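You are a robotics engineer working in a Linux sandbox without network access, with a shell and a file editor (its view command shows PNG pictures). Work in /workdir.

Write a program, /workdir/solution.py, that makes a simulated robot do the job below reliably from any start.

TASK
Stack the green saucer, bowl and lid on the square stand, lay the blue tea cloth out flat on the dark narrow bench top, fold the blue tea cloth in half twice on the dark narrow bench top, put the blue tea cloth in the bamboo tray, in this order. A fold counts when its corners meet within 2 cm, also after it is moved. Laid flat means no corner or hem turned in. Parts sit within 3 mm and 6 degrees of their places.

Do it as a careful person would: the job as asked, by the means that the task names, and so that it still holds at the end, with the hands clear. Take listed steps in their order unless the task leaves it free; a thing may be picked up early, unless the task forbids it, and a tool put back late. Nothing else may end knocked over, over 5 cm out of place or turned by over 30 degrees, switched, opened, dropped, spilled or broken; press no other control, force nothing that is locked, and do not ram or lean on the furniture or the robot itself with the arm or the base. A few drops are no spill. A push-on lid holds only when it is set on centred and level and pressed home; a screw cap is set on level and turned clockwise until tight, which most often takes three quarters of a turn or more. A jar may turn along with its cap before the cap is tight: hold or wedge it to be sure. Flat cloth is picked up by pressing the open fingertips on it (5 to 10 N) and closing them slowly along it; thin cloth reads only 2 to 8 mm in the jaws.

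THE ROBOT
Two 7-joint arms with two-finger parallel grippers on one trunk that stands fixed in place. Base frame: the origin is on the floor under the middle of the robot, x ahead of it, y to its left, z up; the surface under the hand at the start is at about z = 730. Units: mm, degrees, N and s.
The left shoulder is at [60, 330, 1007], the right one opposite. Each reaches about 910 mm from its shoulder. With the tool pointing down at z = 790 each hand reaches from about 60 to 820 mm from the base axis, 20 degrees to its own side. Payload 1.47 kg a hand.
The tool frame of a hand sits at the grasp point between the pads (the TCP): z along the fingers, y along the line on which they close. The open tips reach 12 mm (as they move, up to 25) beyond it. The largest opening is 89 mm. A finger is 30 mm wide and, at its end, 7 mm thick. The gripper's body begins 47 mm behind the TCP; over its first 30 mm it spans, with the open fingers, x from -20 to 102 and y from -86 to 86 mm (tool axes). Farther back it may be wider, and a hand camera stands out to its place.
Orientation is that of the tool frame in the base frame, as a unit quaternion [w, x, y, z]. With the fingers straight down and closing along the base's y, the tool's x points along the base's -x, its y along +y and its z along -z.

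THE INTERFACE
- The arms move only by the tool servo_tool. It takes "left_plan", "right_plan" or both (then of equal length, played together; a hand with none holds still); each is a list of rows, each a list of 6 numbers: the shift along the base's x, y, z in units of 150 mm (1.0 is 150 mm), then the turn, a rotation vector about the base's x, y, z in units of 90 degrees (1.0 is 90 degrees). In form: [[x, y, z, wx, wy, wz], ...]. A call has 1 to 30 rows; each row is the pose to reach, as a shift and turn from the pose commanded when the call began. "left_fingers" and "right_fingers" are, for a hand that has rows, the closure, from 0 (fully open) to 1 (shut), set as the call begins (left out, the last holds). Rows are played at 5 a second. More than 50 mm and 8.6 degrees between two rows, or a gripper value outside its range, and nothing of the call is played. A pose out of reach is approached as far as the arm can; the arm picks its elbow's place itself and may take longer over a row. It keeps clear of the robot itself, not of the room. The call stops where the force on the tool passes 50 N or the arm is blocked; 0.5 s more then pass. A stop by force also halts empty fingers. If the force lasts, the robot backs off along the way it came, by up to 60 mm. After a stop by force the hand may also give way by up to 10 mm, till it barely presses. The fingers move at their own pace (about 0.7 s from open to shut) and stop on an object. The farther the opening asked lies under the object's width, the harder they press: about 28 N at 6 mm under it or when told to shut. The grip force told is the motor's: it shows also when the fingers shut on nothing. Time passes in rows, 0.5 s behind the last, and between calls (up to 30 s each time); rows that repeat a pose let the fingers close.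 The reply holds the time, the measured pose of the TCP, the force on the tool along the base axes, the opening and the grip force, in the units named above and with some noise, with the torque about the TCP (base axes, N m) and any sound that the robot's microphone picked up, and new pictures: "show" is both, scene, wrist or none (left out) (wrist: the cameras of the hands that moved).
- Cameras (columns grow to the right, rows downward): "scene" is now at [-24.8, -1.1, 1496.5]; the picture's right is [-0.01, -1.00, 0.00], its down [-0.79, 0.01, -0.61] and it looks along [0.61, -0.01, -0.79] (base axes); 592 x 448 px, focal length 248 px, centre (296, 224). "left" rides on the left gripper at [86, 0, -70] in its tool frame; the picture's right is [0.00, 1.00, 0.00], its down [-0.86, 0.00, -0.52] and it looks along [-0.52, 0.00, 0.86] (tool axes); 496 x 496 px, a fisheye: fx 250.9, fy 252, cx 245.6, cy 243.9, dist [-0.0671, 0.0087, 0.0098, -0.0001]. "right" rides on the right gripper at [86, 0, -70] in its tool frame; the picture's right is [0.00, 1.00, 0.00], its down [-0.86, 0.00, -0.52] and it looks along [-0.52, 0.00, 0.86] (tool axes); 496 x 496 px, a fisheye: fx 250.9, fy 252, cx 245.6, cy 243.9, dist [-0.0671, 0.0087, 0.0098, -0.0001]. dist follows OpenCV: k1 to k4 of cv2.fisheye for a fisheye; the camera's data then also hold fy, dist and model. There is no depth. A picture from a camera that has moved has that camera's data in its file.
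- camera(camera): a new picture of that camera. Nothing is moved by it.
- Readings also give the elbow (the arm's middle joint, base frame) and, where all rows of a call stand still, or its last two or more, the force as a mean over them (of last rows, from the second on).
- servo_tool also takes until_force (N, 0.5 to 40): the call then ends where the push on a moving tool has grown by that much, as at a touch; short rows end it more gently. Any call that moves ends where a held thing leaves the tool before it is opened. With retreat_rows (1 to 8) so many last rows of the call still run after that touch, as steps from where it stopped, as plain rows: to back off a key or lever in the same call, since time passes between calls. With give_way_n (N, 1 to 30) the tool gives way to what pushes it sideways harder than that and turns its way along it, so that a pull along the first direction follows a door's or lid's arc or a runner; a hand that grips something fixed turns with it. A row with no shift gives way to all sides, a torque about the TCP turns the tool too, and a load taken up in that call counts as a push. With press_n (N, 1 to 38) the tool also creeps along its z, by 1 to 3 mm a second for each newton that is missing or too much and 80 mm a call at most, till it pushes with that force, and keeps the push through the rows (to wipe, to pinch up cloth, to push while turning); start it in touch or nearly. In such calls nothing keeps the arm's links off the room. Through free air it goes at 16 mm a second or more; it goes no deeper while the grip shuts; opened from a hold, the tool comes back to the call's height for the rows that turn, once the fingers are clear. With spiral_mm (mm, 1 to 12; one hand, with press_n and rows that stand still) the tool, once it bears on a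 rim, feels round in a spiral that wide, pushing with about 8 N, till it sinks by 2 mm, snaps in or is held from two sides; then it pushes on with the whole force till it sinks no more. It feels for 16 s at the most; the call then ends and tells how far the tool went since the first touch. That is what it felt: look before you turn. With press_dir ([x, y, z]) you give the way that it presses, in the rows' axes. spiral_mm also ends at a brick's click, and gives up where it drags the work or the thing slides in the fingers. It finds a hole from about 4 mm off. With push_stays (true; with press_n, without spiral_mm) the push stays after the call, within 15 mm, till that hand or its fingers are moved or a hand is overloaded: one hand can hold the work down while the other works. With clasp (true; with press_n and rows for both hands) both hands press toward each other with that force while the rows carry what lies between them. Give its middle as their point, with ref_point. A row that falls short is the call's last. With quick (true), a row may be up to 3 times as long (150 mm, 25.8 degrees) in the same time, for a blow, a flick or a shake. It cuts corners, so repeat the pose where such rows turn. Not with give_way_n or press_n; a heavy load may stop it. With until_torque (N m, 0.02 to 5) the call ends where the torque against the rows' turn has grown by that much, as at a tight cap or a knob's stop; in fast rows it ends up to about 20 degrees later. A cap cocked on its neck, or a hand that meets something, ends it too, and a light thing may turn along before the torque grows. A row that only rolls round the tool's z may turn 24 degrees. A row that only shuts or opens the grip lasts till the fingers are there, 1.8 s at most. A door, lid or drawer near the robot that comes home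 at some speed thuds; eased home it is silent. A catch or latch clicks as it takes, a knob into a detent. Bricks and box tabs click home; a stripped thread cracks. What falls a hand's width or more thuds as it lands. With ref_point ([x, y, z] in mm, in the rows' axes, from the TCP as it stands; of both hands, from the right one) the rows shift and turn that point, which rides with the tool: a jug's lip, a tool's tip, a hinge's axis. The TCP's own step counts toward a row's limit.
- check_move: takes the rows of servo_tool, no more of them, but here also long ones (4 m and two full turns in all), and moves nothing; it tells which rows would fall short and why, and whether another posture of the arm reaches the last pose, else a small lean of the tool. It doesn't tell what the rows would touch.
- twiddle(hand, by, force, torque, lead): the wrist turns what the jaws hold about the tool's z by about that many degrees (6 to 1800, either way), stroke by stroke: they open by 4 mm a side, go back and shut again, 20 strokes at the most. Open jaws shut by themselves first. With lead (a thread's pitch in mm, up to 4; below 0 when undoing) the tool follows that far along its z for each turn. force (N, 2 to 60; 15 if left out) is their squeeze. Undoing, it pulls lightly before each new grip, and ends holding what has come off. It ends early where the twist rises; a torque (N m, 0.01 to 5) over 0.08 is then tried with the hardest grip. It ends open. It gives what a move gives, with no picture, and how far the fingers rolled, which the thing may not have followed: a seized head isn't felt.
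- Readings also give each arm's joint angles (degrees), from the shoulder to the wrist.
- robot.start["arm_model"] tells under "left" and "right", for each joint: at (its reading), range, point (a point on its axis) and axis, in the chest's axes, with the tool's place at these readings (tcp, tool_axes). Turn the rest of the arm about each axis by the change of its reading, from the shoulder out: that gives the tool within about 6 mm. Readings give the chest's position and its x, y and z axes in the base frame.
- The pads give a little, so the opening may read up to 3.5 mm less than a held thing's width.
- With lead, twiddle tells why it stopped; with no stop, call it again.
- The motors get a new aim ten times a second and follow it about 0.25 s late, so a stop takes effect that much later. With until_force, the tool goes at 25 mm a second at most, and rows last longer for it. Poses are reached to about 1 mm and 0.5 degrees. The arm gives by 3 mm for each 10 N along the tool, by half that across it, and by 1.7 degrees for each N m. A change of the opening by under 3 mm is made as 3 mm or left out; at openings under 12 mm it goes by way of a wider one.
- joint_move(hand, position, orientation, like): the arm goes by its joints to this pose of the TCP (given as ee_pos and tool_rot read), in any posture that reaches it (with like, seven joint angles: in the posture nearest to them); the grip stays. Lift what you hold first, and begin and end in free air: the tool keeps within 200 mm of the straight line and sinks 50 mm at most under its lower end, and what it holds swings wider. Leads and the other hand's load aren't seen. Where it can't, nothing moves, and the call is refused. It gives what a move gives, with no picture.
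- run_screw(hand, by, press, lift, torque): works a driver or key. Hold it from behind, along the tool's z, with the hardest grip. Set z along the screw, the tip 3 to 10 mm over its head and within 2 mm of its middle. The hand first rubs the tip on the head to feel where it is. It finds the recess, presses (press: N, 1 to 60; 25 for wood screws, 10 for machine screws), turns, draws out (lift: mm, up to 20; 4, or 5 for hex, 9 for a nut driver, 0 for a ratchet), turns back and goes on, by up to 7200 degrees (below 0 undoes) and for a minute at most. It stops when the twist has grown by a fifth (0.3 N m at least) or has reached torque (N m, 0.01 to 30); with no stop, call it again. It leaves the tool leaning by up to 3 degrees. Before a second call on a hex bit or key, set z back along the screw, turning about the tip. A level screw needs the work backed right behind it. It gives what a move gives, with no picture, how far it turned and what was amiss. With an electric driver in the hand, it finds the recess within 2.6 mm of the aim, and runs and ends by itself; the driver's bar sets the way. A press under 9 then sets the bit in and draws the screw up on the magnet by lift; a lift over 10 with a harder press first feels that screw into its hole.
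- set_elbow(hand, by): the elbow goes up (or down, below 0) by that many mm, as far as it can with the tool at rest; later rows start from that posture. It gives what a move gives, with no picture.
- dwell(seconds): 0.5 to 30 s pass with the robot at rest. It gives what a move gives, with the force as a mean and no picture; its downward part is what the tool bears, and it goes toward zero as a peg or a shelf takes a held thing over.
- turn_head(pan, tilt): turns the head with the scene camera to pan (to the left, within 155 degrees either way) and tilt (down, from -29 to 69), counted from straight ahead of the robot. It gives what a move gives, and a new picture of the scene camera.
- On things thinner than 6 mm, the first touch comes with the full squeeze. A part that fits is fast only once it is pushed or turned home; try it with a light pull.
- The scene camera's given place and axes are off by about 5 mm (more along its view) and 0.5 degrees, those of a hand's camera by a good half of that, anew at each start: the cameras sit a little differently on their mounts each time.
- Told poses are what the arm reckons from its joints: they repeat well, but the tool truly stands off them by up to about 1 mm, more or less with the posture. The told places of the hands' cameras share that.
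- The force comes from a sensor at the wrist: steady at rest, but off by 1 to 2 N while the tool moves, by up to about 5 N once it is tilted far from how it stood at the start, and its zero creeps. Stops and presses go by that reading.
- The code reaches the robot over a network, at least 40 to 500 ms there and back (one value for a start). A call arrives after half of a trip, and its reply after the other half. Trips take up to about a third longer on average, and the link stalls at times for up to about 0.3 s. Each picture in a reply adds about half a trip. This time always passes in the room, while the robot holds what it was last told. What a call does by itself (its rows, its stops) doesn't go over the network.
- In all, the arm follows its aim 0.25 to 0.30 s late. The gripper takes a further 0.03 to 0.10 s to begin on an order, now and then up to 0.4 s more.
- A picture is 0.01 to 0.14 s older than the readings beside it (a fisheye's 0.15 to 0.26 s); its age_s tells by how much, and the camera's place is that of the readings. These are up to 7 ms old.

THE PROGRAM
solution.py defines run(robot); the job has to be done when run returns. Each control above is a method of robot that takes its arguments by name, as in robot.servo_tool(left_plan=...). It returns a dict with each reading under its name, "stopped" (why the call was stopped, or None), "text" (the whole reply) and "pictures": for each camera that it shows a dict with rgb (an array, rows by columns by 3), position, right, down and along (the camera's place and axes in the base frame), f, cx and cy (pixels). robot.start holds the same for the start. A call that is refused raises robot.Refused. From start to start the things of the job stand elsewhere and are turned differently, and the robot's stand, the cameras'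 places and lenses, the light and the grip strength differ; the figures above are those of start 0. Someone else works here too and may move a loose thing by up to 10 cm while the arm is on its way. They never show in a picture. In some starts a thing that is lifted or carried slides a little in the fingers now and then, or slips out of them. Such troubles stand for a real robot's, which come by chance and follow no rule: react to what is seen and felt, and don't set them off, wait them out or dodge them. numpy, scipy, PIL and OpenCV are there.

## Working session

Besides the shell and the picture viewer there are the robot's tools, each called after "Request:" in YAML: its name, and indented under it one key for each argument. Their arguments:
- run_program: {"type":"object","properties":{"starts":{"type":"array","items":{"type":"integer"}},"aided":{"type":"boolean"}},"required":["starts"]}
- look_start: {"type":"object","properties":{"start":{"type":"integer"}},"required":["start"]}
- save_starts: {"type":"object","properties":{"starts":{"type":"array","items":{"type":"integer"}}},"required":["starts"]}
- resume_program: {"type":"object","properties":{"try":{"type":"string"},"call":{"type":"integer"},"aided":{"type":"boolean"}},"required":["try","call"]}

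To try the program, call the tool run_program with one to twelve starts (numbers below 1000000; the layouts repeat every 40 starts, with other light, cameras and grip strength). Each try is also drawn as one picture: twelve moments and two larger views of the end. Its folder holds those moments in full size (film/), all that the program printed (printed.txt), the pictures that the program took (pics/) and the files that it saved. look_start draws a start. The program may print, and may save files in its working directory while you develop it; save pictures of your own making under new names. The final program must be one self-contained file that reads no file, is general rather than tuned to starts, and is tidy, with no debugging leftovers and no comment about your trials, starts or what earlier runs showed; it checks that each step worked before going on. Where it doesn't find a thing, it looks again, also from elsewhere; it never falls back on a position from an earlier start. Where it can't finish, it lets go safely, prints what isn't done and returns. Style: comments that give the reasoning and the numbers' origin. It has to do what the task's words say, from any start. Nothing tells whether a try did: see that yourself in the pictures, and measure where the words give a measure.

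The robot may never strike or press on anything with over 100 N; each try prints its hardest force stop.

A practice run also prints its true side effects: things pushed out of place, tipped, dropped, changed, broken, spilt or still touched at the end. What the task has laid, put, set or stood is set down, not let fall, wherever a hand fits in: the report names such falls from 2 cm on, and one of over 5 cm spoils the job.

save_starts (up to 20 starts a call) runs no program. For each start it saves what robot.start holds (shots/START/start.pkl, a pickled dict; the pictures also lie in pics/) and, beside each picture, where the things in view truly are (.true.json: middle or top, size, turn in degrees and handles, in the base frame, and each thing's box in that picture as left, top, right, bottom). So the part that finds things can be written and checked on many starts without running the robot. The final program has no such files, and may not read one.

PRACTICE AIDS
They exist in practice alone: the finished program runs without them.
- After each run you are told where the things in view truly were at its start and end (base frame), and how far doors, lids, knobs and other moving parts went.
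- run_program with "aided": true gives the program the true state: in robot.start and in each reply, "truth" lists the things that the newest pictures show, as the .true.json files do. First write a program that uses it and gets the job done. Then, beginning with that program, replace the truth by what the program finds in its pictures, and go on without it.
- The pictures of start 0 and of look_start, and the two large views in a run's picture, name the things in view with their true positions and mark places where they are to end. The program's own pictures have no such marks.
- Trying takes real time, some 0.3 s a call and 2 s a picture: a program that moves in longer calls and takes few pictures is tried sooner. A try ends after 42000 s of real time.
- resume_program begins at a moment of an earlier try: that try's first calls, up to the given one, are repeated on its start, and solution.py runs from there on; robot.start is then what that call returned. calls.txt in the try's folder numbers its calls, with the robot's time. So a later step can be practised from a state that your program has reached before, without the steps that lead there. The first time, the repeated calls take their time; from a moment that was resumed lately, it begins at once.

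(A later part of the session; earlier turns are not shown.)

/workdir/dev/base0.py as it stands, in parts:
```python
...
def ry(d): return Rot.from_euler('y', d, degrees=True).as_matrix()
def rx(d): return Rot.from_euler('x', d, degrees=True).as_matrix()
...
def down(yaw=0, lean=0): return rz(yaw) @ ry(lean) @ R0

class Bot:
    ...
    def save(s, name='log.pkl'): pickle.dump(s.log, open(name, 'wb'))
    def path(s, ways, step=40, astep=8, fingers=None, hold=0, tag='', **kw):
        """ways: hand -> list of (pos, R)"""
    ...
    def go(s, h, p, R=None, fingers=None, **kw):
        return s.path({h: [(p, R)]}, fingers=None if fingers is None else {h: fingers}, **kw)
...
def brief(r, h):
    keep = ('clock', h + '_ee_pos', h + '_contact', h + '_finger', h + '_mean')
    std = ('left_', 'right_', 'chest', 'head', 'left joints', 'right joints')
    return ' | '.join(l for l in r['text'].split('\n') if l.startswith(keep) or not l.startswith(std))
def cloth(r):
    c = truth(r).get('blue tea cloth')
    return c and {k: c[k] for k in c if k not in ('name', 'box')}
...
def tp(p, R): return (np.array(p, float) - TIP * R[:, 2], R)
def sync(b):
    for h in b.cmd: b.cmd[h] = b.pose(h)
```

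```bash
cd /workdir; cat mont.py last.sh pr.sh tab.py lay.py; cat shots/0/pics/000_scene.true.json | head -120
```

```text
import cv2,numpy as np,sys
def mont(ims,cols):
    h=max(i.shape[0] for i in ims); w=max(i.shape[1] for i in ims)
    rows=(len(ims)+cols-1)//cols
    o=np.zeros((rows*h,cols*w,3),np.uint8)
    for k,i in enumerate(ims):
        if i.ndim==2: i=np.dstack([i]*3)
        o[k//cols*h:k//cols*h+i.shape[0],k%cols*w:k%cols*w+i.shape[1]]=i
    return o
if __name__=='__main__':
    cv2.imwrite(sys.argv[1],mont([cv2.imread(f) for f in sys.argv[3:]],int(sys.argv[2])))
#!/bin/bash
# montage of the last N pictures of the newest run: last.sh N cols
d=$(ls -d runs/*_start* | sort -V | tail -1)
python3 mont.py v/a.png ${2:-3} $(ls $d/pics/*.png | tail -${1:-9})
echo $d
#!/bin/bash
d=$(ls -d runs/*_start* | sort -V | tail -1)
sed -E "s/'centre'.*'top_z'/top/; s/_contact_force/_F/g; s/\| (left|right)_mean force: \[[^]]*\] //g; s/_finger//g; s/\.0\b//g" $d/printed.txt | cut -c1-${1:-200}
import json,glob
for s in range(40):
    T={}
    for c in ['scene','left','right']:
        for t in json.load(open(f'shots/{s}/pics/000_{c}.true.json'))['things']:
            T.setdefault(t['name'],t)
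    def g(n):
        t=T.get(n)
        if not t: return n[:5]+' ---'
        c=t.get('centre',t.get('top'))
        return f"({c[0]:.0f},{c[1]:.0f},{c[2]:.0f}) y{t.get('yaw',0):.0f} s{[int(x) for x in t.get('size',[])]}"
    print(s,'stand',g('square brewing stand'),'| sauc',g('green saucer'),'| bowl',g('brewing bowl'),'| lid',g('brewing bowl lid'))
    print('    bench',g('dark narrow bench top'),'| tray',g('bamboo tray'),'| cloth',T['blue tea cloth']['centre'],T['blue tea cloth']['lies_open'],T['blue tea cloth']['top_z'], set(T)-{'square brewing stand','green saucer','brewing bowl','brewing bowl lid','dark narrow bench top','bamboo tray','blue tea cloth','cloth tray'})
import json,numpy as np
def T(s):
    T={}
    for c in ['scene','left','right']:
        for t in json.load(open(f'shots/{s}/pics/000_{c}.true.json'))['things']:
            T.setdefault(t['name'],t)
    return T
def sq(c,half,yaw):
    a=np.radians(yaw+45+90*np.arange(4)); return np.array(c[:2])+half*2**.5*np.c_[np.cos(a),np.sin(a)]
def sep(A,B):
    best=-1e9
    for P,Q in((A,B),(B,A)):
        for i in range(4):
            e=P[(i+1)%4]-P[i]; n=np.array([e[1],-e[0]])/np.hypot(*e)
            best=max(best,((Q-P[i])@n).min())
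    return best
if __name__=='__main__':
  import cv2
  from mont import mont
  ims=[]
  for s in range(40):
    t=T(s); b=t['dark narrow bench top']['top']; tr=sq(t['bamboo tray']['centre'],95,0); st=sq(t['square brewing stand']['centre'],60,t['square brewing stand']['yaw'])
    res=[]
    for ths in ([0],range(-30,31,5)):
      best=(-1e9,)
      for th in ths:
        for x in np.arange(b[0]-85,b[0]+85,4):
            for y in np.arange(b[1]+200,b[1]+400,4):
                C=sq([x,y],134,th)
                m=min(C[:,0].min()-(b[0]-214),b[0]+214-C[:,0].max())
                if m<=best[0]: break
                m=min(m,sep(C,tr),sep(C,st))
                if m>best[0]: best=(round(m),x,y,th)
      res.append(tuple(float(v) for v in best))
    print(s,b[:2],res)
    im=np.full((230,330,3),60,np.uint8)
    def px(P): P=np.array(P); return np.int32(np.c_[(b[1]+740-P[:,1])/2.6,(b[0]+230-P[:,0])/2.6])
    cv2.fillPoly(im,[px([[b[0]-214,b[1]-200],[b[0]+214,b[1]-200],[b[0]+214,b[1]+725],[b[0]-214,b[1]+725]])],(40,70,110))
    cv2.fillPoly(im,[px(tr)],(90,190,210)); cv2.fillPoly(im,[px(st)],(50,110,180))
    cv2.polylines(im,[px(sq(res[0][1:3],134,0))],True,(255,200,100))
    for n,r in(('green saucer',40),('brewing bowl',36),('brewing bowl lid',30)):
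        if n in t: cv2.circle(im,tuple(map(int,px([t[n]['centre']])[0])),int(r/2.6),(80,200,80),1)
    c=t['blue tea cloth']; cv2.fillPoly(im,[px(c['corners'])],(180,90,40))
    for p in px(c['own_corners']): cv2.circle(im,tuple(map(int,p)),2,(255,255,255),-1)
    cv2.putText(im,f'{s} x{b[0]:.0f} m{res[0][0]:.0f}',(5,205),0,.6,(255,255,255))
    ims.append(im[:215])
  cv2.imwrite('v/a.png',mont(ims,6))
{"time_s": 0.0, "things": [{"name": "square brewing stand", "centre": [685.0, 291.0, 737.0], "size": [120.0, 120.0, 14.0], "yaw": -162.0, "tilt": 0, "foot_top_z": [730.0, 744.0], "box": [206, 187, 239, 215]}, {"name": "green saucer", "centre": [679.0, 449.0, 739.0], "size": [80.0, 78.0, 19.0], "yaw": 128.0, "tilt": 0, "foot_top_z": [730.0, 749.0], "box": [173, 193, 193, 207]}, {"name": "brewing bowl", "centre": [478.0, 407.0, 753.0], "size": [72.0, 70.0, 47.0], "yaw": 20.0, "tilt": 0, "foot_top_z": [730.0, 777.0], "box": [166, 228, 187, 246]}, {"name": "brewing bowl lid", "centre": [516.0, 250.0, 743.0], "size": [59.0, 59.0, 26.0], "yaw": 66.0, "tilt": 0, "foot_top_z": [730.0, 756.0], "box": [218, 228, 234, 241]}, {"name": "blue tea cloth", "centre": [691.0, 57.0, 746.0], "corners": [[617.0, 42.0, 742.0], [699.0, -77.0, 731.0], [790.0, 30.0, 731.0], [755.0, 147.0, 731.0]], "top_z": 783.0, "own_corners": [[672.0, 9.0, 731.0], [674.0, 114.0, 731.0], [755.0, 147.0, 731.0], [699.0, -77.0, 731.0]], "lies_open": 0.33, "box": [258, 184, 309, 213]}, {"name": "dark narrow bench top", "top": [624.0, -265.0, 730.0], "size": [1450.0, 428.0], "yaw": -90.0}, {"name": "cloth tray", "top": [600.0, -255.0, 735.0], "size": [180.0, 180.0], "yaw": -90.0}, {"name": "bamboo tray", "centre": [600.0, -255.0, 739.0], "size": [190.0, 190.0, 18.0], "yaw": -90.0, "tilt": 0, "foot_top_z": [730.0, 748.0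], "box": [330, 197, 384, 235]}]}
```

```bash
cd /workdir; cat > dev/e11.py <<'EOF'
def run(robot):
    b = Bot(robot)
    t0=time.time()
    def B(r): return brief(r,'right')+'\n'+str(cloth(r))
    print(cloth(robot.start))
    r=b.go('left',[380,350,1000])
    mid=np.array([322,2.]); op=40; lean=35
    h='right'
    r=b.path({h:[tp([*mid,860],down(-225)),tp([*mid,830],down(-180)),tp([*mid,739],down(-180))]},fingers={h:1-op/89},hold=1); print(B(r))
    r=b.path({h:[b.cmd[h]]},hold=4,press_n=7); print(B(r))
    r=b.path({h:[b.cmd[h]]},hold=4,press_n=7,fingers={h:1},show='wrist'); print(B(r))
    r=b.path({h:[tp([*mid,750],down(-180))]},step=10,hold=1); print(B(r)); sync(b)
    r=b.path({h:[tp([*mid,900],down(-180))]},step=20,hold=2,show='both'); print(B(r))
    r=b.path({h:[tp([*mid,900],down(-90))]},step=20,hold=2,show='both'); print(B(r))
    def pts(P): return {h:[tp([x,mid[1],z],ry(l)@down(-90)) for x,z,l in P]}
    r=b.path(pts([(190,900,0),(190,820,0)]),step=20,hold=1,show='scene'); print(B(r))
    r=b.path(pts([(250,785,0),(310,760,lean/2),(375,744,lean)]),step=20,hold=1,show='both'); print(B(r))
    r=b.path(pts([(375,744,lean)]),hold=2,fingers={h:.7},show='wrist'); print(B(r))
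    r=b.path(pts([(400,775,lean),(330,900,0)]),hold=1,show='both'); print(B(r))
    b.save()
    print(time.time()-t0)
EOF
cat dev/base0.py dev/e11.py > solution.py
```

```text
(no output)
```

Request:
resume_program:
  try: "014_start1"
  call: 32
  aided: true

```text
start 1: the program ran to its end; ended at 129 s after 11 calls; force stops 0; side effects: none; picture: runs/015_start1/film.png
truly, at the start (base frame, mm): square brewing stand middle [482.0, 231.0, 737.0], turned -56.0 degrees; green saucer middle [543.0, 388.0, 739.0], turned 115.0 degrees; brewing bowl middle [338.0, 314.0, 753.0], turned 161.0 degrees; brewing bowl lid middle [320.0, 195.0, 743.0], turned -113.0 degrees; blue tea cloth middle [406.0, 15.0, 746.0], its own corners [[394.0, -30.0, 731.0], [380.0, 67.0, 732.0], [483.0, 100.0, 731.0], [424.0, -120.0, 731.0]], 35% lying open; dark narrow bench top top [424.0, -265.0, 730.0], turned -90.0 degrees; cloth tray top [400.0, -255.0, 735.0], turned -90.0 degrees; bamboo tray middle [400.0, -255.0, 739.0], turned -90.0 degrees
truly, at the end (base frame, mm): square brewing stand middle [479.0, 248.0, 737.0], turned -60.0 degrees; green saucer middle [543.0, 388.0, 739.0], turned 115.0 degrees; brewing bowl middle [338.0, 314.0, 753.0], turned 161.0 degrees; brewing bowl lid middle [320.0, 195.0, 743.0], turned -113.0 degrees; blue tea cloth middle [310.0, 17.0, 744.0], its own corners [[252.0, -65.0, 731.0], [251.0, -59.0, 731.0], [270.0, 43.0, 733.0], [332.0, 18.0, 731.0]], 26% lying open; dark narrow bench top top [424.0, -265.0, 730.0], turned -90.0 degrees; cloth tray top [397.0, -267.0, 735.0], turned -93.0 degrees; bamboo tray middle [397.0, -267.0, 739.0], turned -93.0 degrees; lotus bud middle [327.0, 713.0, 796.0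], turned -90.0 degrees
ap: 2.1 | right_finger_force: 23.7
{'centre': [332.0, 2.0, 816.0], 'corners': [[260.0, 27.0, 855.0], [267.0, -25.0, 771.0], [381.0, -59.0, 765.0], [381.0, 64.0, 752.0]], 'top_z': 913.0, 'own_corners': [[267.0, -25.0, 771.0], [272.0, 21.0, 776.0], [337.0, 49.0, 740.0], [336.0, -48.0, 735.0]], 'lies_open': 0.14}
clock: 116.8 | right_ee_pos: [322.1, 1.8, 924.7] | right_contact_force: [-0.2, -0.1, 0.2] | right_mean force: [-0.27, 0.11, 0.15] | right_finger_gap: 2.1 | right_finger_force: 23.7
{'centre': [331.0, 12.0, 815.0], 'corners': [[286.0, 70.0, 771.0], [312.0, -62.0, 848.0], [360.0, -44.0, 876.0], [396.0, 43.0, 759.0]], 'top_z': 913.0, 'own_corners': [[342.0, -52.0, 770.0], [303.0, -40.0, 772.0], [314.0, 49.0, 740.0], [380.0, 6.0, 736.0]], 'lies_open': 0.14}
clock: 120.4 | right_ee_pos: [189.8, 2.0, 844.7] | right_contact_force: [-0.4, 0.5, 0.0] | right_finger_gap: 2.1 | right_finger_force: 23.5
{'centre': [203.0, 19.0, 757.0], 'corners': [[169.0, 70.0, 744.0], [183.0, -61.0, 766.0], [267.0, -1.0, 731.0], [223.0, 96.0, 743.0]], 'top_z': 832.0, 'own_corners': [[200.0, -51.0, 711.0], [163.0, -24.0, 702.0], [207.0, 39.0, 731.0], [267.0, 14.0, 732.0]], 'lies_open': 0.16}
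clock: 124.0 | right_ee_pos: [390.1, 2.3, 765.1] | right_contact_force: [-0.6, -0.1, 0.1] | right_finger_gap: 2.1 | right_finger_force: 23.8
{'centre': [311.0, 17.0, 745.0], 'corners': [[267.0, 83.0, 757.0], [253.0, -65.0, 731.0], [385.0, -64.0, 734.0], [375.0, 59.0, 759.0]], 'top_z': 789.0, 'own_corners': [[253.0, -65.0, 731.0], [252.0, -58.0, 731.0], [271.0, 43.0, 736.0], [332.0, 18.0, 731.0]], 'lies_open': 0.25}
clock: 126.1 | right_ee_pos: [389.8, 2.1, 764.9] | right_contact_force: [-0.6, 0.2, 0.0] | right_mean force: [-0.52, 0.04, 0.0] | right_finger_gap: 26.8 | right_finger_force: 0.1
{'centre': [310.0, 17.0, 744.0], 'corners': [[263.0, 83.0, 748.0], [252.0, -65.0, 731.0], [384.0, -65.0, 737.0], [372.0, 62.0, 757.0]], 'top_z': 786.0, 'own_corners': [[252.0, -65.0, 731.0], [251.0, -59.0, 731.0], [270.0, 43.0, 733.0], [332.0, 18.0, 731.0]], 'lies_open': 0.26}
clock: 128.7 | right_ee_pos: [329.5, 2.3, 924.5] | right_contact_force: [-0.4, 0.3, 0.4] | right_finger_gap: 26.8 | right_finger_force: 0.0
{'centre': [310.0, 17.0, 744.0], 'corners': [[263.0, 83.0, 748.0], [252.0, -65.0, 731.0], [384.0, -65.0, 737.0], [372.0, 62.0, 757.0]], 'top_z': 787.0, 'own_corners': [[252.0, -65.0, 731.0], [251.0, -59.0, 731.0], [270.0, 43.0, 733.0], [332.0, 18.0, 731.0]], 'lies_open': 0.26}
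117.53458213806152
```

```bash
cd /workdir; ./pr.sh 260; ./last.sh 13 4
```

```text
{top: 745, 'own_corners': [[254, -135, 745], [254, 132, 735], [253, 138, 739], [256, -128, 739]], 'lies_open': 0.53}
clock: 99.2 | right_ee_pos: [322.3, 1.7, 763.9] | right_F: [-0.3, 0.1, 0] | right_gap: 40.3 | right_force: 0
{top: 745, 'own_corners': [[254, -135, 745], [254, 132, 735], [253, 138, 739], [256, -128, 739]], 'lies_open': 0.53}
clock: 101.6 | right_ee_pos: [322.8, 4, 755.7] | right_F: [-1.8, -1.1, 10.6] | right_gap: 39.5 | right_force: 1.3
{top: 745, 'own_corners': [[255, -132, 745], [254, 132, 735], [253, 138, 739], [257, -126, 740]], 'lies_open': 0.52}
clock: 108.3 | right_ee_pos: [322.8, 4.1, 756.1] | right_F: [-0.3, 0.2, 6.9] | right_gap: 3.1 | right_force: 4.2
{top: 755, 'own_corners': [[256, -117, 741], [261, 123, 732], [257, 134, 740], [262, -119, 741]], 'lies_open': 0.46}
clock: 109.9 | right_ee_pos: [321.6, -0, 771.6] | right_F: [-0.3, 0.1, 0] | right_gap: 2.1 | right_force: 23.9
{top: 762, 'own_corners': [[257, -123, 741], [259, 119, 732], [259, 135, 740], [262, -125, 741]], 'lies_open': 0.47}
clock: 112.8 | right_ee_pos: [321.6, 1.9, 925.1] | right_F: [-0.3, 0.2, 0.1] | right_gap: 2.1 | right_force: 23.7
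{top: 913, 'own_corners': [[267, -25, 771], [272, 21, 776], [337, 49, 740], [336, -48, 735]], 'lies_open': 0.14}
clock: 116.8 | right_ee_pos: [322.1, 1.8, 924.7] | right_F: [-0.2, -0.1, 0.2] | right_gap: 2.1 | right_force: 23.7
{top: 913, 'own_corners': [[342, -52, 770], [303, -40, 772], [314, 49, 740], [380, 6, 736]], 'lies_open': 0.14}
clock: 120.4 | right_ee_pos: [189.8, 2, 844.7] | right_F: [-0.4, 0.5, 0] | right_gap: 2.1 | right_force: 23.5
{top: 832, 'own_corners': [[200, -51, 711], [163, -24, 702], [207, 39, 731], [267, 14, 732]], 'lies_open': 0.16}
clock: 124 | right_ee_pos: [390.1, 2.3, 765.1] | right_F: [-0.6, -0.1, 0.1] | right_gap: 2.1 | right_force: 23.8
{top: 789, 'own_corners': [[253, -65, 731], [252, -58, 731], [271, 43, 736], [332, 18, 731]], 'lies_open': 0.25}
clock: 126.1 | right_ee_pos: [389.8, 2.1, 764.9] | right_F: [-0.6, 0.2, 0] | right_gap: 26.8 | right_force: 0.1
{top: 786, 'own_corners': [[252, -65, 731], [251, -59, 731], [270, 43, 733], [332, 18, 731]], 'lies_open': 0.26}
clock: 128.7 | right_ee_pos: [329.5, 2.3, 924.5] | right_F: [-0.4, 0.3, 0.4] | right_gap: 26.8 | right_force: 0
{top: 787, 'own_corners': [[252, -65, 731], [251, -59, 731], [270, 43, 733], [332, 18, 731]], 'lies_open': 0.26}
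117.53458213806152
runs/015_start1
```

View /workdir/v/a.png

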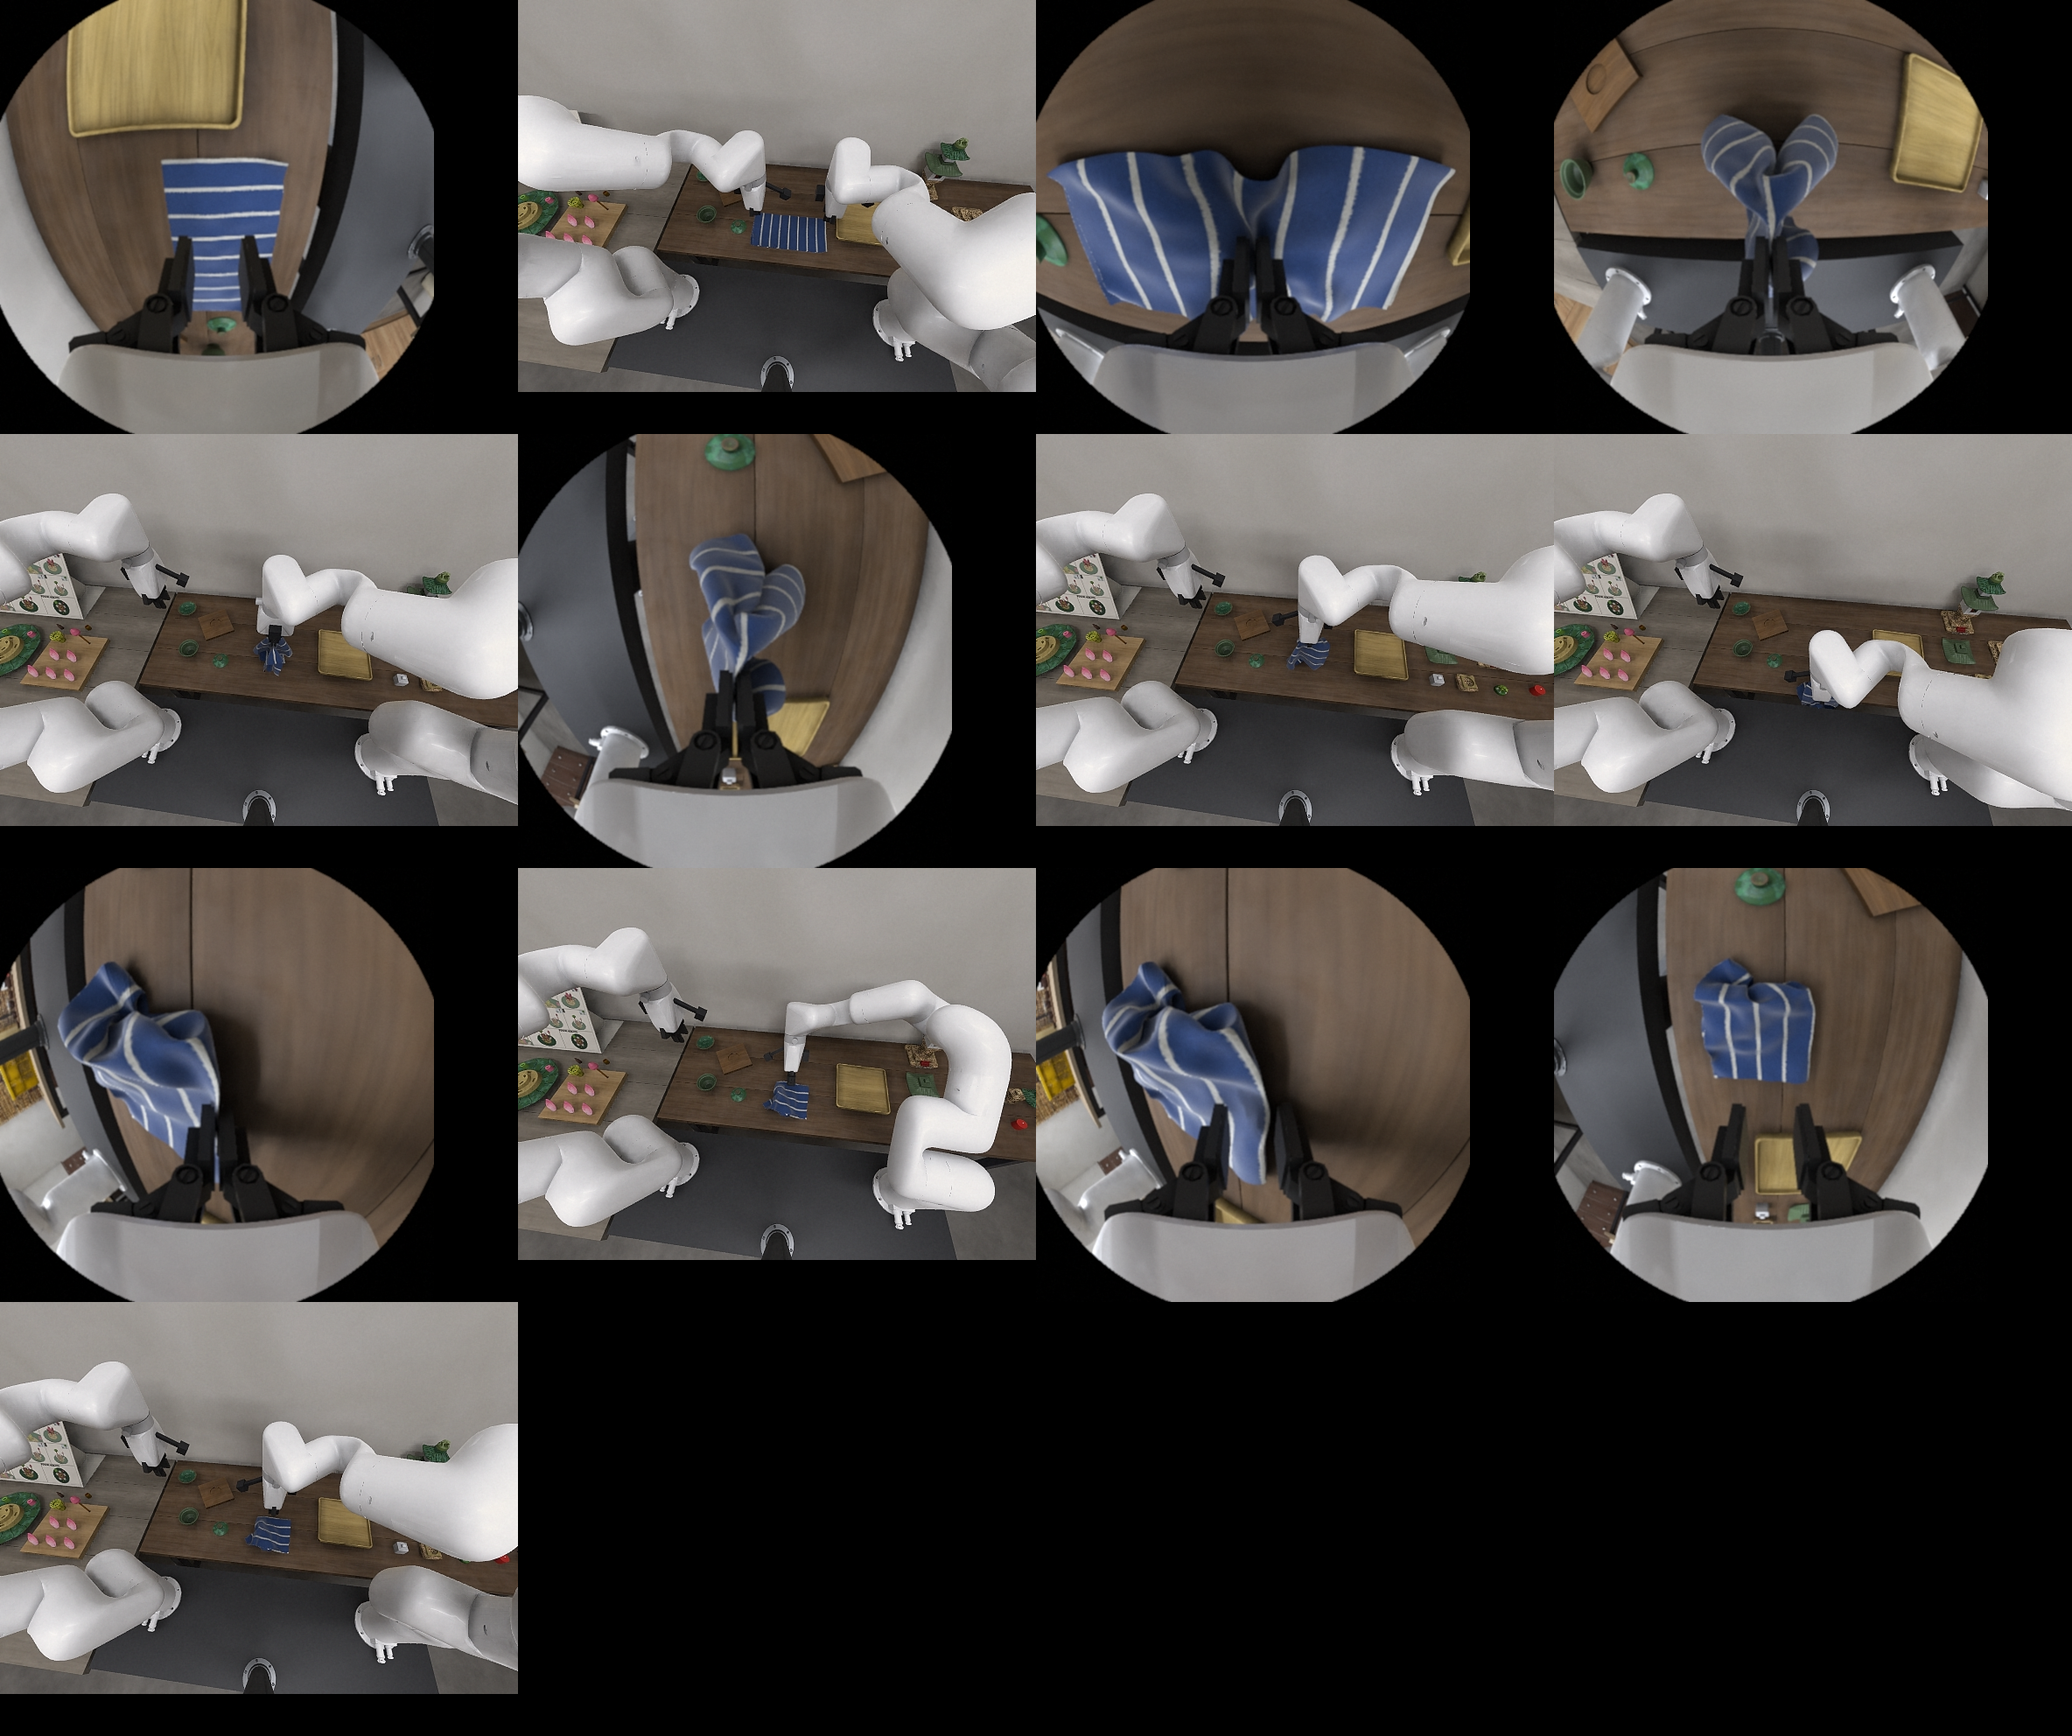

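```bash
cd /workdir; cat > dev/e12.py <<'EOF'
def run(robot):
    b = Bot(robot)
    t0=time.time()
    def B(r): return brief(r,'right')+'\n'+str(cloth(r))
    r=b.go('left',[380,350,1000])
    mid=np.array([MX,2.]); op=OP; F=FF
    h='right'
    r=b.path({h:[tp([*mid,860],down(-225)),tp([*mid,830],down(-180)),tp([*mid,735],down(-180))]},fingers={h:1-op/89},hold=1); print(B(r))
    r=b.path({h:[b.cmd[h]]},hold=4,press_n=F); print(B(r))
    for g in STEPS:
        r=b.path({h:[b.cmd[h]]},hold=2,press_n=F,fingers={h:1-g/89},show='wrist'); print(B(r))
    r=b.path({h:[tp([*mid,750],down(-180))]},step=10,hold=1); print(B(r)); sync(b)
    r=b.path({h:[tp([*mid,900],down(-180))]},step=20,hold=2,show='both'); print(B(r))
    print(time.time()-t0)
MX=322;OP=70;FF=10;STEPS=[45,20,0]
EOF
cat dev/base0.py dev/e12.py > solution.py
```

```text
(no output)
```

Request:
resume_program:
  try: "014_start1"
  call: 32
  aided: true

```text
start 1: the program ran to its end; ended at 117 s after 8 calls; force stops 0; side effects: tea cloth is still touched; picture: runs/016_start1/film.png
truly, at the start (base frame, mm): square brewing stand middle [482.0, 231.0, 737.0], turned -56.0 degrees; green saucer middle [543.0, 388.0, 739.0], turned 115.0 degrees; brewing bowl middle [338.0, 314.0, 753.0], turned 161.0 degrees; brewing bowl lid middle [320.0, 195.0, 743.0], turned -113.0 degrees; blue tea cloth middle [406.0, 15.0, 746.0], its own corners [[394.0, -30.0, 731.0], [380.0, 67.0, 732.0], [483.0, 100.0, 731.0], [424.0, -120.0, 731.0]], 35% lying open; dark narrow bench top top [424.0, -265.0, 730.0], turned -90.0 degrees; cloth tray top [400.0, -255.0, 735.0], turned -90.0 degrees; bamboo tray middle [400.0, -255.0, 739.0], turned -90.0 degrees
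truly, at the end (base frame, mm): square brewing stand middle [479.0, 248.0, 737.0], turned -60.0 degrees; green saucer middle [543.0, 388.0, 739.0], turned 115.0 degrees; brewing bowl middle [338.0, 314.0, 753.0], turned 161.0 degrees; brewing bowl lid middle [320.0, 195.0, 743.0], turned -113.0 degrees; blue tea cloth middle [318.0, 2.0, 854.0], its own corners [[251.0, 8.0, 796.0], [270.0, 14.0, 791.0], [271.0, 23.0, 778.0], [255.0, 10.0, 800.0]], 7% lying open; dark narrow bench top top [424.0, -265.0, 730.0], turned -90.0 degrees; cloth tray top [397.0, -267.0, 735.0], turned -93.0 degrees; bamboo tray middle [397.0, -267.0, 739.0], turned -93.0 degrees; lotus bud middle [327.0, 713.0, 796.0], turned -90.0 degrees
254.0, -134.0, 745.0], [390.0, -134.0, 731.0], [389.0, 143.0, 731.0]], 'top_z': 745.0, 'own_corners': [[254.0, -134.0, 745.0], [254.0, 132.0, 735.0], [253.0, 138.0, 739.0], [256.0, -128.0, 740.0]], 'lies_open': 0.53}
clock: 103.4 | right_ee_pos: [324.4, 3.8, 755.0] | right_contact_force: [0.6, -1.1, 10.1] | right_mean force: [0.66, -0.82, 10.15] | right_finger_gap: 43.9 | right_finger_force: 2.5
{'centre': [320.0, 5.0, 733.0], 'corners': [[257.0, 129.0, 739.0], [258.0, -121.0, 745.0], [392.0, -120.0, 731.0], [393.0, 130.0, 732.0]], 'top_z': 755.0, 'own_corners': [[258.0, -121.0, 745.0], [259.0, 123.0, 735.0], [257.0, 129.0, 739.0], [260.0, -115.0, 740.0]], 'lies_open': 0.46}
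clock: 105.6 | right_ee_pos: [324.2, 3.4, 756.7] | right_contact_force: [0.2, -1.2, 10.3] | right_mean force: [0.33, -1.15, 10.17] | right_finger_gap: 17.7 | right_finger_force: 1.9
{'centre': [319.0, 5.0, 733.0], 'corners': [[257.0, 117.0, 740.0], [258.0, -108.0, 745.0], [392.0, -107.0, 731.0], [390.0, 118.0, 740.0]], 'top_z': 759.0, 'own_corners': [[258.0, -108.0, 745.0], [259.0, 111.0, 736.0], [257.0, 117.0, 740.0], [260.0, -103.0, 740.0]], 'lies_open': 0.42}
clock: 112.0 | right_ee_pos: [323.9, 3.7, 756.5] | right_contact_force: [0.4, -0.3, 9.1] | right_mean force: [0.37, -0.21, 9.5] | right_finger_gap: 3.1 | right_finger_force: 8.6
{'centre': [317.0, 8.0, 734.0], 'corners': [[247.0, -97.0, 744.0], [382.0, -104.0, 731.0], [389.0, 116.0, 743.0], [258.0, 118.0, 740.0]], 'top_z': 765.0, 'own_corners': [[247.0, -97.0, 744.0], [260.0, 110.0, 734.0], [258.0, 118.0, 740.0], [250.0, -92.0, 739.0]], 'lies_open': 0.4}
clock: 113.7 | right_ee_pos: [321.0, 0.4, 769.9] | right_contact_force: [-0.2, 0.3, 0.4] | right_finger_gap: 2.9 | right_finger_force: 8.8
{'centre': [315.0, 4.0, 738.0], 'corners': [[243.0, -96.0, 744.0], [378.0, -111.0, 731.0], [390.0, 109.0, 743.0], [259.0, 116.0, 741.0]], 'top_z': 777.0, 'own_corners': [[243.0, -96.0, 744.0], [260.0, 106.0, 732.0], [259.0, 116.0, 741.0], [246.0, -92.0, 740.0]], 'lies_open': 0.4}
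clock: 116.6 | right_ee_pos: [321.1, 2.2, 925.9] | right_contact_force: [-0.2, 0.0, 0.1] | right_mean force: [-0.39, 0.14, 0.2] | right_finger_gap: 2.9 | right_finger_force: 8.6
{'centre': [319.0, 2.0, 854.0], 'corners': [[257.0, -11.0, 899.0], [378.0, -34.0, 793.0], [391.0, 30.0, 796.0], [259.0, 24.0, 870.0]], 'top_z': 928.0, 'own_corners': [[252.0, 9.0, 796.0], [271.0, 15.0, 791.0], [272.0, 24.0, 778.0], [256.0, 10.0, 800.0]], 'lies_open': 0.08}
88.63707756996155
```

```bash
cd /workdir; ./pr.sh 260; ./last.sh 5 3
```

```text
clock: 99.2 | right_ee_pos: [322.4, 1.8, 760.2] | right_F: [-0.3, 0.2, 0] | right_gap: 69.7 | right_force: 0
{top: 745, 'own_corners': [[254, -135, 745], [254, 132, 735], [253, 138, 739], [256, -128, 739]], 'lies_open': 0.53}
clock: 101.1 | right_ee_pos: [323, 3.5, 749.8] | right_F: [-1, -1.9, 12.4] | right_gap: 71.2 | right_force: 4.3
{top: 745, 'own_corners': [[254, -134, 745], [254, 132, 735], [253, 138, 739], [256, -128, 740]], 'lies_open': 0.53}
clock: 103.4 | right_ee_pos: [324.4, 3.8, 755] | right_F: [0.6, -1.1, 10.1] | right_gap: 43.9 | right_force: 2.5
{top: 755, 'own_corners': [[258, -121, 745], [259, 123, 735], [257, 129, 739], [260, -115, 740]], 'lies_open': 0.46}
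clock: 105.6 | right_ee_pos: [324.2, 3.4, 756.7] | right_F: [0.2, -1.2, 10.3] | right_gap: 17.7 | right_force: 1.9
{top: 759, 'own_corners': [[258, -108, 745], [259, 111, 736], [257, 117, 740], [260, -103, 740]], 'lies_open': 0.42}
clock: 112 | right_ee_pos: [323.9, 3.7, 756.5] | right_F: [0.4, -0.3, 9.1] | right_gap: 3.1 | right_force: 8.6
{top: 765, 'own_corners': [[247, -97, 744], [260, 110, 734], [258, 118, 740], [250, -92, 739]], 'lies_open': 0.4}
clock: 113.7 | right_ee_pos: [321, 0.4, 769.9] | right_F: [-0.2, 0.3, 0.4] | right_gap: 2.9 | right_force: 8.8
{top: 777, 'own_corners': [[243, -96, 744], [260, 106, 732], [259, 116, 741], [246, -92, 740]], 'lies_open': 0.4}
clock: 116.6 | right_ee_pos: [321.1, 2.2, 925.9] | right_F: [-0.2, 0, 0.1] | right_gap: 2.9 | right_force: 8.6
{top: 928, 'own_corners': [[252, 9, 796], [271, 15, 791], [272, 24, 778], [256, 10, 800]], 'lies_open': 0.08}
88.63707756996155
runs/016_start1
```

View /workdir/v/a.png

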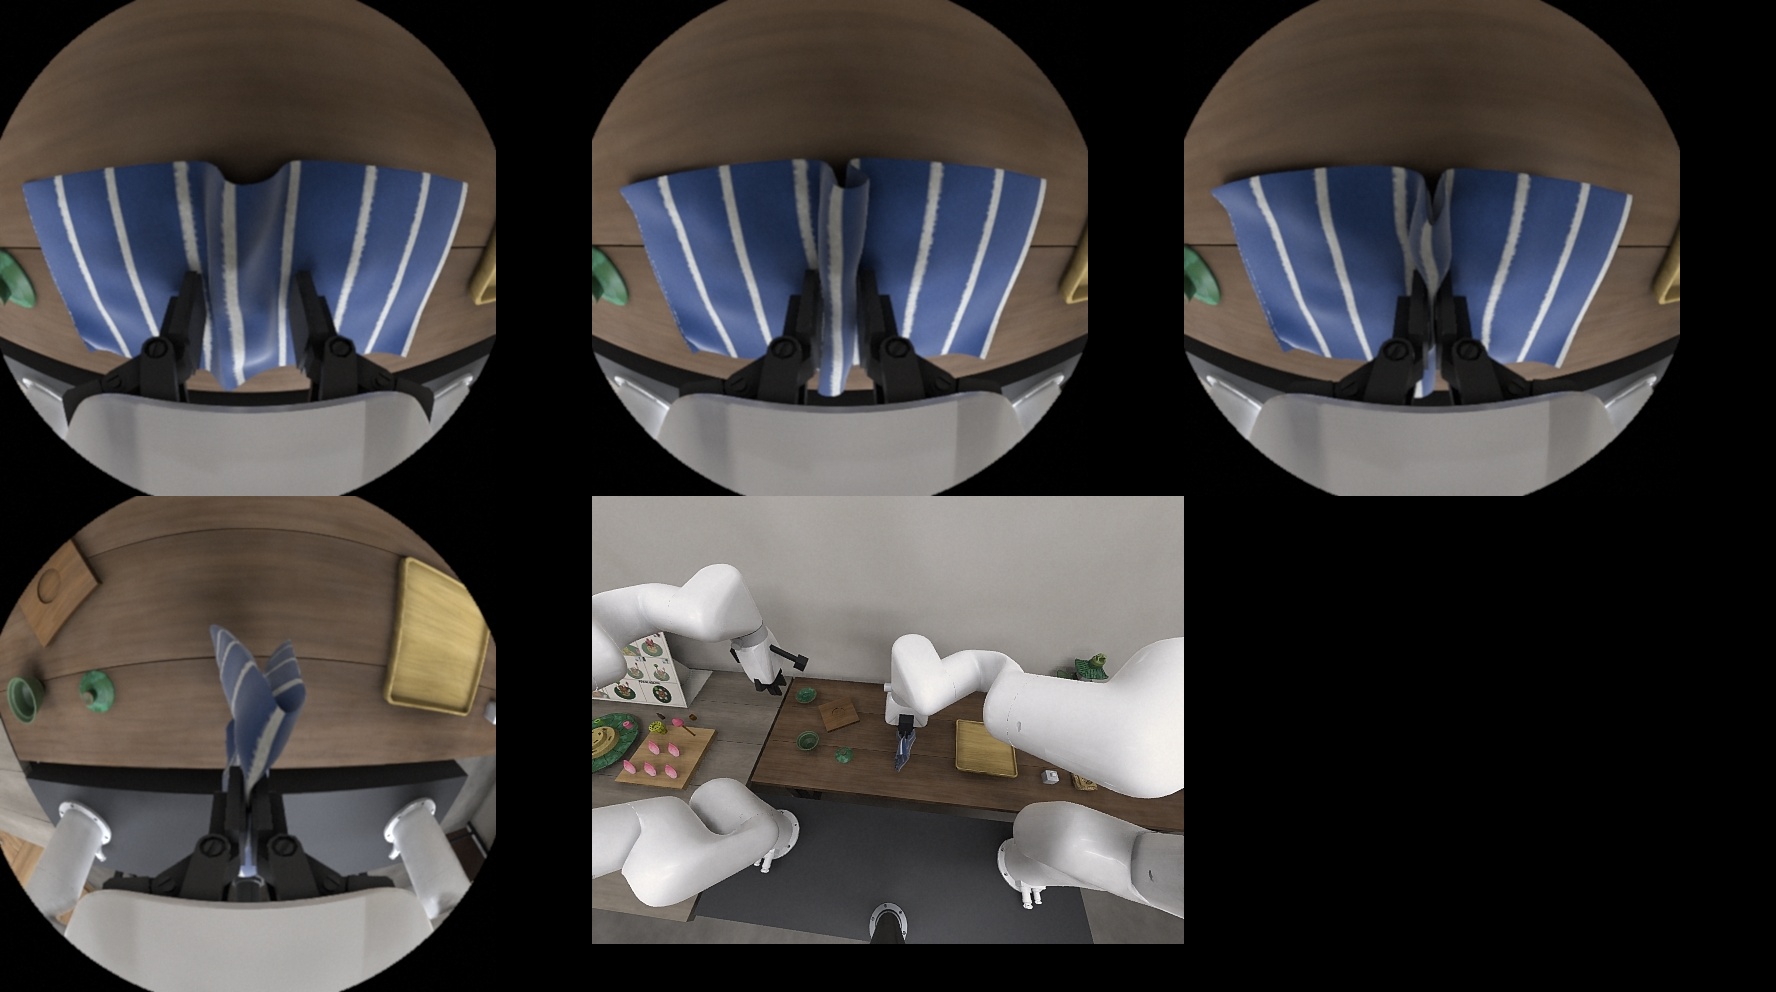

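```bash
cd /workdir; cat >> dev/base0.py <<'EOF'

def spread(r):
    c=cloth(r)
    if not c: return None
    C=np.array(c['own_corners']); return [round(float(np.linalg.norm(C[i]-C[j]))) for i,j in ((0,3),(1,2),(0,1),(3,2),(0,2),(1,3))]
EOF
cat > dev/e13.py <<'EOF'
def run(robot):
    b = Bot(robot)
    t0=time.time()
    def B(r): return brief(r,'right')+'\n'+str(cloth(r))+str(spread(r))
    h='right'; lean=35
    def pts(P): return {h:[tp([322,y,z],rx(l)@down(-180)) for y,z,l in P]}
    r=b.path(pts([(90,900,0),(80,865,0)]),step=20,hold=1); print(B(r))
    r=b.path(pts([(30,820,5),(-20,775,lean/2),(-60,746,lean)]),step=20,hold=1,show='both'); print(B(r))
    r=b.path(pts([(-60,746,lean)]),hold=2,fingers={h:.7},show='wrist'); print(B(r))
    r=b.path(pts([(-90,780,lean),(0,880,0)]),hold=1,show='both'); print(B(r))
    print(time.time()-t0)
EOF
cat dev/base0.py dev/e13.py > solution.py
```

```text
(no output)
```

Request:
resume_program:
  try: "016_start1"
  call: 40
  aided: true

```text
start 1: the program ran to its end; ended at 128 s after 4 calls; force stops 0; side effects: none; picture: runs/017_start1/film.png
truly, at the start (base frame, mm): square brewing stand middle [482.0, 231.0, 737.0], turned -56.0 degrees; green saucer middle [543.0, 388.0, 739.0], turned 115.0 degrees; brewing bowl middle [338.0, 314.0, 753.0], turned 161.0 degrees; brewing bowl lid middle [320.0, 195.0, 743.0], turned -113.0 degrees; blue tea cloth middle [406.0, 15.0, 746.0], its own corners [[394.0, -30.0, 731.0], [380.0, 67.0, 732.0], [483.0, 100.0, 731.0], [424.0, -120.0, 731.0]], 35% lying open; dark narrow bench top top [424.0, -265.0, 730.0], turned -90.0 degrees; cloth tray top [400.0, -255.0, 735.0], turned -90.0 degrees; bamboo tray middle [400.0, -255.0, 739.0],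 turned -90.0 degrees
truly, at the end (base frame, mm): square brewing stand middle [479.0, 248.0, 737.0], turned -60.0 degrees; green saucer middle [543.0, 388.0, 739.0], turned 115.0 degrees; brewing bowl middle [338.0, 314.0, 753.0], turned 161.0 degrees; brewing bowl lid middle [320.0, 195.0, 743.0], turned -113.0 degrees; blue tea cloth middle [319.0, -20.0, 735.0], its own corners [[248.0, 10.0, 731.0], [267.0, 47.0, 732.0], [267.0, 58.0, 740.0], [252.0, 37.0, 731.0]], 27% lying open; dark narrow bench top top [424.0, -265.0, 730.0], turned -90.0 degrees; cloth tray top [397.0, -267.0, 735.0], turned -93.0 degrees; bamboo tray middle [397.0, -267.0, 739.0], turned -93.0 degrees; lotus bud middle [327.0, 713.0, 796.0], turned -90.0 degrees
clock: 119.4 | right_ee_pos: [322.7, 79.9, 889.4] | right_contact_force: [-0.4, 0.0, -0.1] | right_finger_gap: 2.9 | right_finger_force: 8.4
{'centre': [320.0, 79.0, 817.0], 'corners': [[259.0, 66.0, 862.0], [380.0, 43.0, 756.0], [392.0, 107.0, 759.0], [260.0, 101.0, 833.0]], 'top_z': 891.0, 'own_corners': [[253.0, 85.0, 760.0], [272.0, 91.0, 755.0], [273.0, 99.0, 741.0], [257.0, 86.0, 763.0]], 'lies_open': 0.08}[5, 16, 21, 30, 31, 18]
clock: 122.7 | right_ee_pos: [321.9, -74.2, 765.4] | right_contact_force: [-0.3, 0.2, 0.0] | right_finger_gap: 2.9 | right_finger_force: 8.0
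{'centre': [319.0, -18.0, 739.0], 'corners': [[255.0, -78.0, 752.0], [381.0, -76.0, 755.0], [397.0, 43.0, 741.0], [267.0, 59.0, 739.0]], 'top_z': 768.0, 'own_corners': [[248.0, 10.0, 731.0], [267.0, 48.0, 732.0], [267.0, 59.0, 739.0], [252.0, 37.0, 731.0]], 'lies_open': 0.25}[27, 13, 42, 28, 53, 19]
clock: 124.7 | right_ee_pos: [322.5, -74.5, 765.5] | right_contact_force: [0.1, 0.0, 0.1] | right_mean force: [0.02, 0.03, 0.09] | right_finger_gap: 26.8 | right_finger_force: 0.1
{'centre': [319.0, -19.0, 737.0], 'corners': [[267.0, 59.0, 739.0], [254.0, -83.0, 743.0], [384.0, -84.0, 753.0], [397.0, 44.0, 740.0]], 'top_z': 757.0, 'own_corners': [[248.0, 10.0, 731.0], [267.0, 48.0, 732.0], [267.0, 59.0, 739.0], [252.0, 37.0, 731.0]], 'lies_open': 0.26}[27, 13, 42, 28, 53, 19]
clock: 127.3 | right_ee_pos: [322.4, -0.1, 904.4] | right_contact_force: [-0.2, 0.2, 0.2] | right_finger_gap: 26.8 | right_finger_force: 0.1
{'centre': [319.0, -20.0, 735.0], 'corners': [[255.0, -85.0, 731.0], [386.0, -87.0, 743.0], [397.0, 44.0, 740.0], [267.0, 58.0, 740.0]], 'top_z': 748.0, 'own_corners': [[248.0, 10.0, 731.0], [267.0, 47.0, 732.0], [267.0, 58.0, 740.0], [252.0, 37.0, 731.0]], 'lies_open': 0.27}[27, 14, 42, 27, 52, 18]
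48.13229823112488
```

```bash
cd /workdir; ./pr.sh 260; ./last.sh 5 3
```

```text
clock: 119.4 | right_ee_pos: [322.7, 79.9, 889.4] | right_F: [-0.4, 0, -0.1] | right_gap: 2.9 | right_force: 8.4
{top: 891, 'own_corners': [[253, 85, 760], [272, 91, 755], [273, 99, 741], [257, 86, 763]], 'lies_open': 0.08}[5, 16, 21, 30, 31, 18]
clock: 122.7 | right_ee_pos: [321.9, -74.2, 765.4] | right_F: [-0.3, 0.2, 0] | right_gap: 2.9 | right_force: 8
{top: 768, 'own_corners': [[248, 10, 731], [267, 48, 732], [267, 59, 739], [252, 37, 731]], 'lies_open': 0.25}[27, 13, 42, 28, 53, 19]
clock: 124.7 | right_ee_pos: [322.5, -74.5, 765.5] | right_F: [0.1, 0, 0.1] | right_gap: 26.8 | right_force: 0.1
{top: 757, 'own_corners': [[248, 10, 731], [267, 48, 732], [267, 59, 739], [252, 37, 731]], 'lies_open': 0.26}[27, 13, 42, 28, 53, 19]
clock: 127.3 | right_ee_pos: [322.4, -0.1, 904.4] | right_F: [-0.2, 0.2, 0.2] | right_gap: 26.8 | right_force: 0.1
{top: 748, 'own_corners': [[248, 10, 731], [267, 47, 732], [267, 58, 740], [252, 37, 731]], 'lies_open': 0.27}[27, 14, 42, 27, 52, 18]
48.13229823112488
runs/017_start1
```

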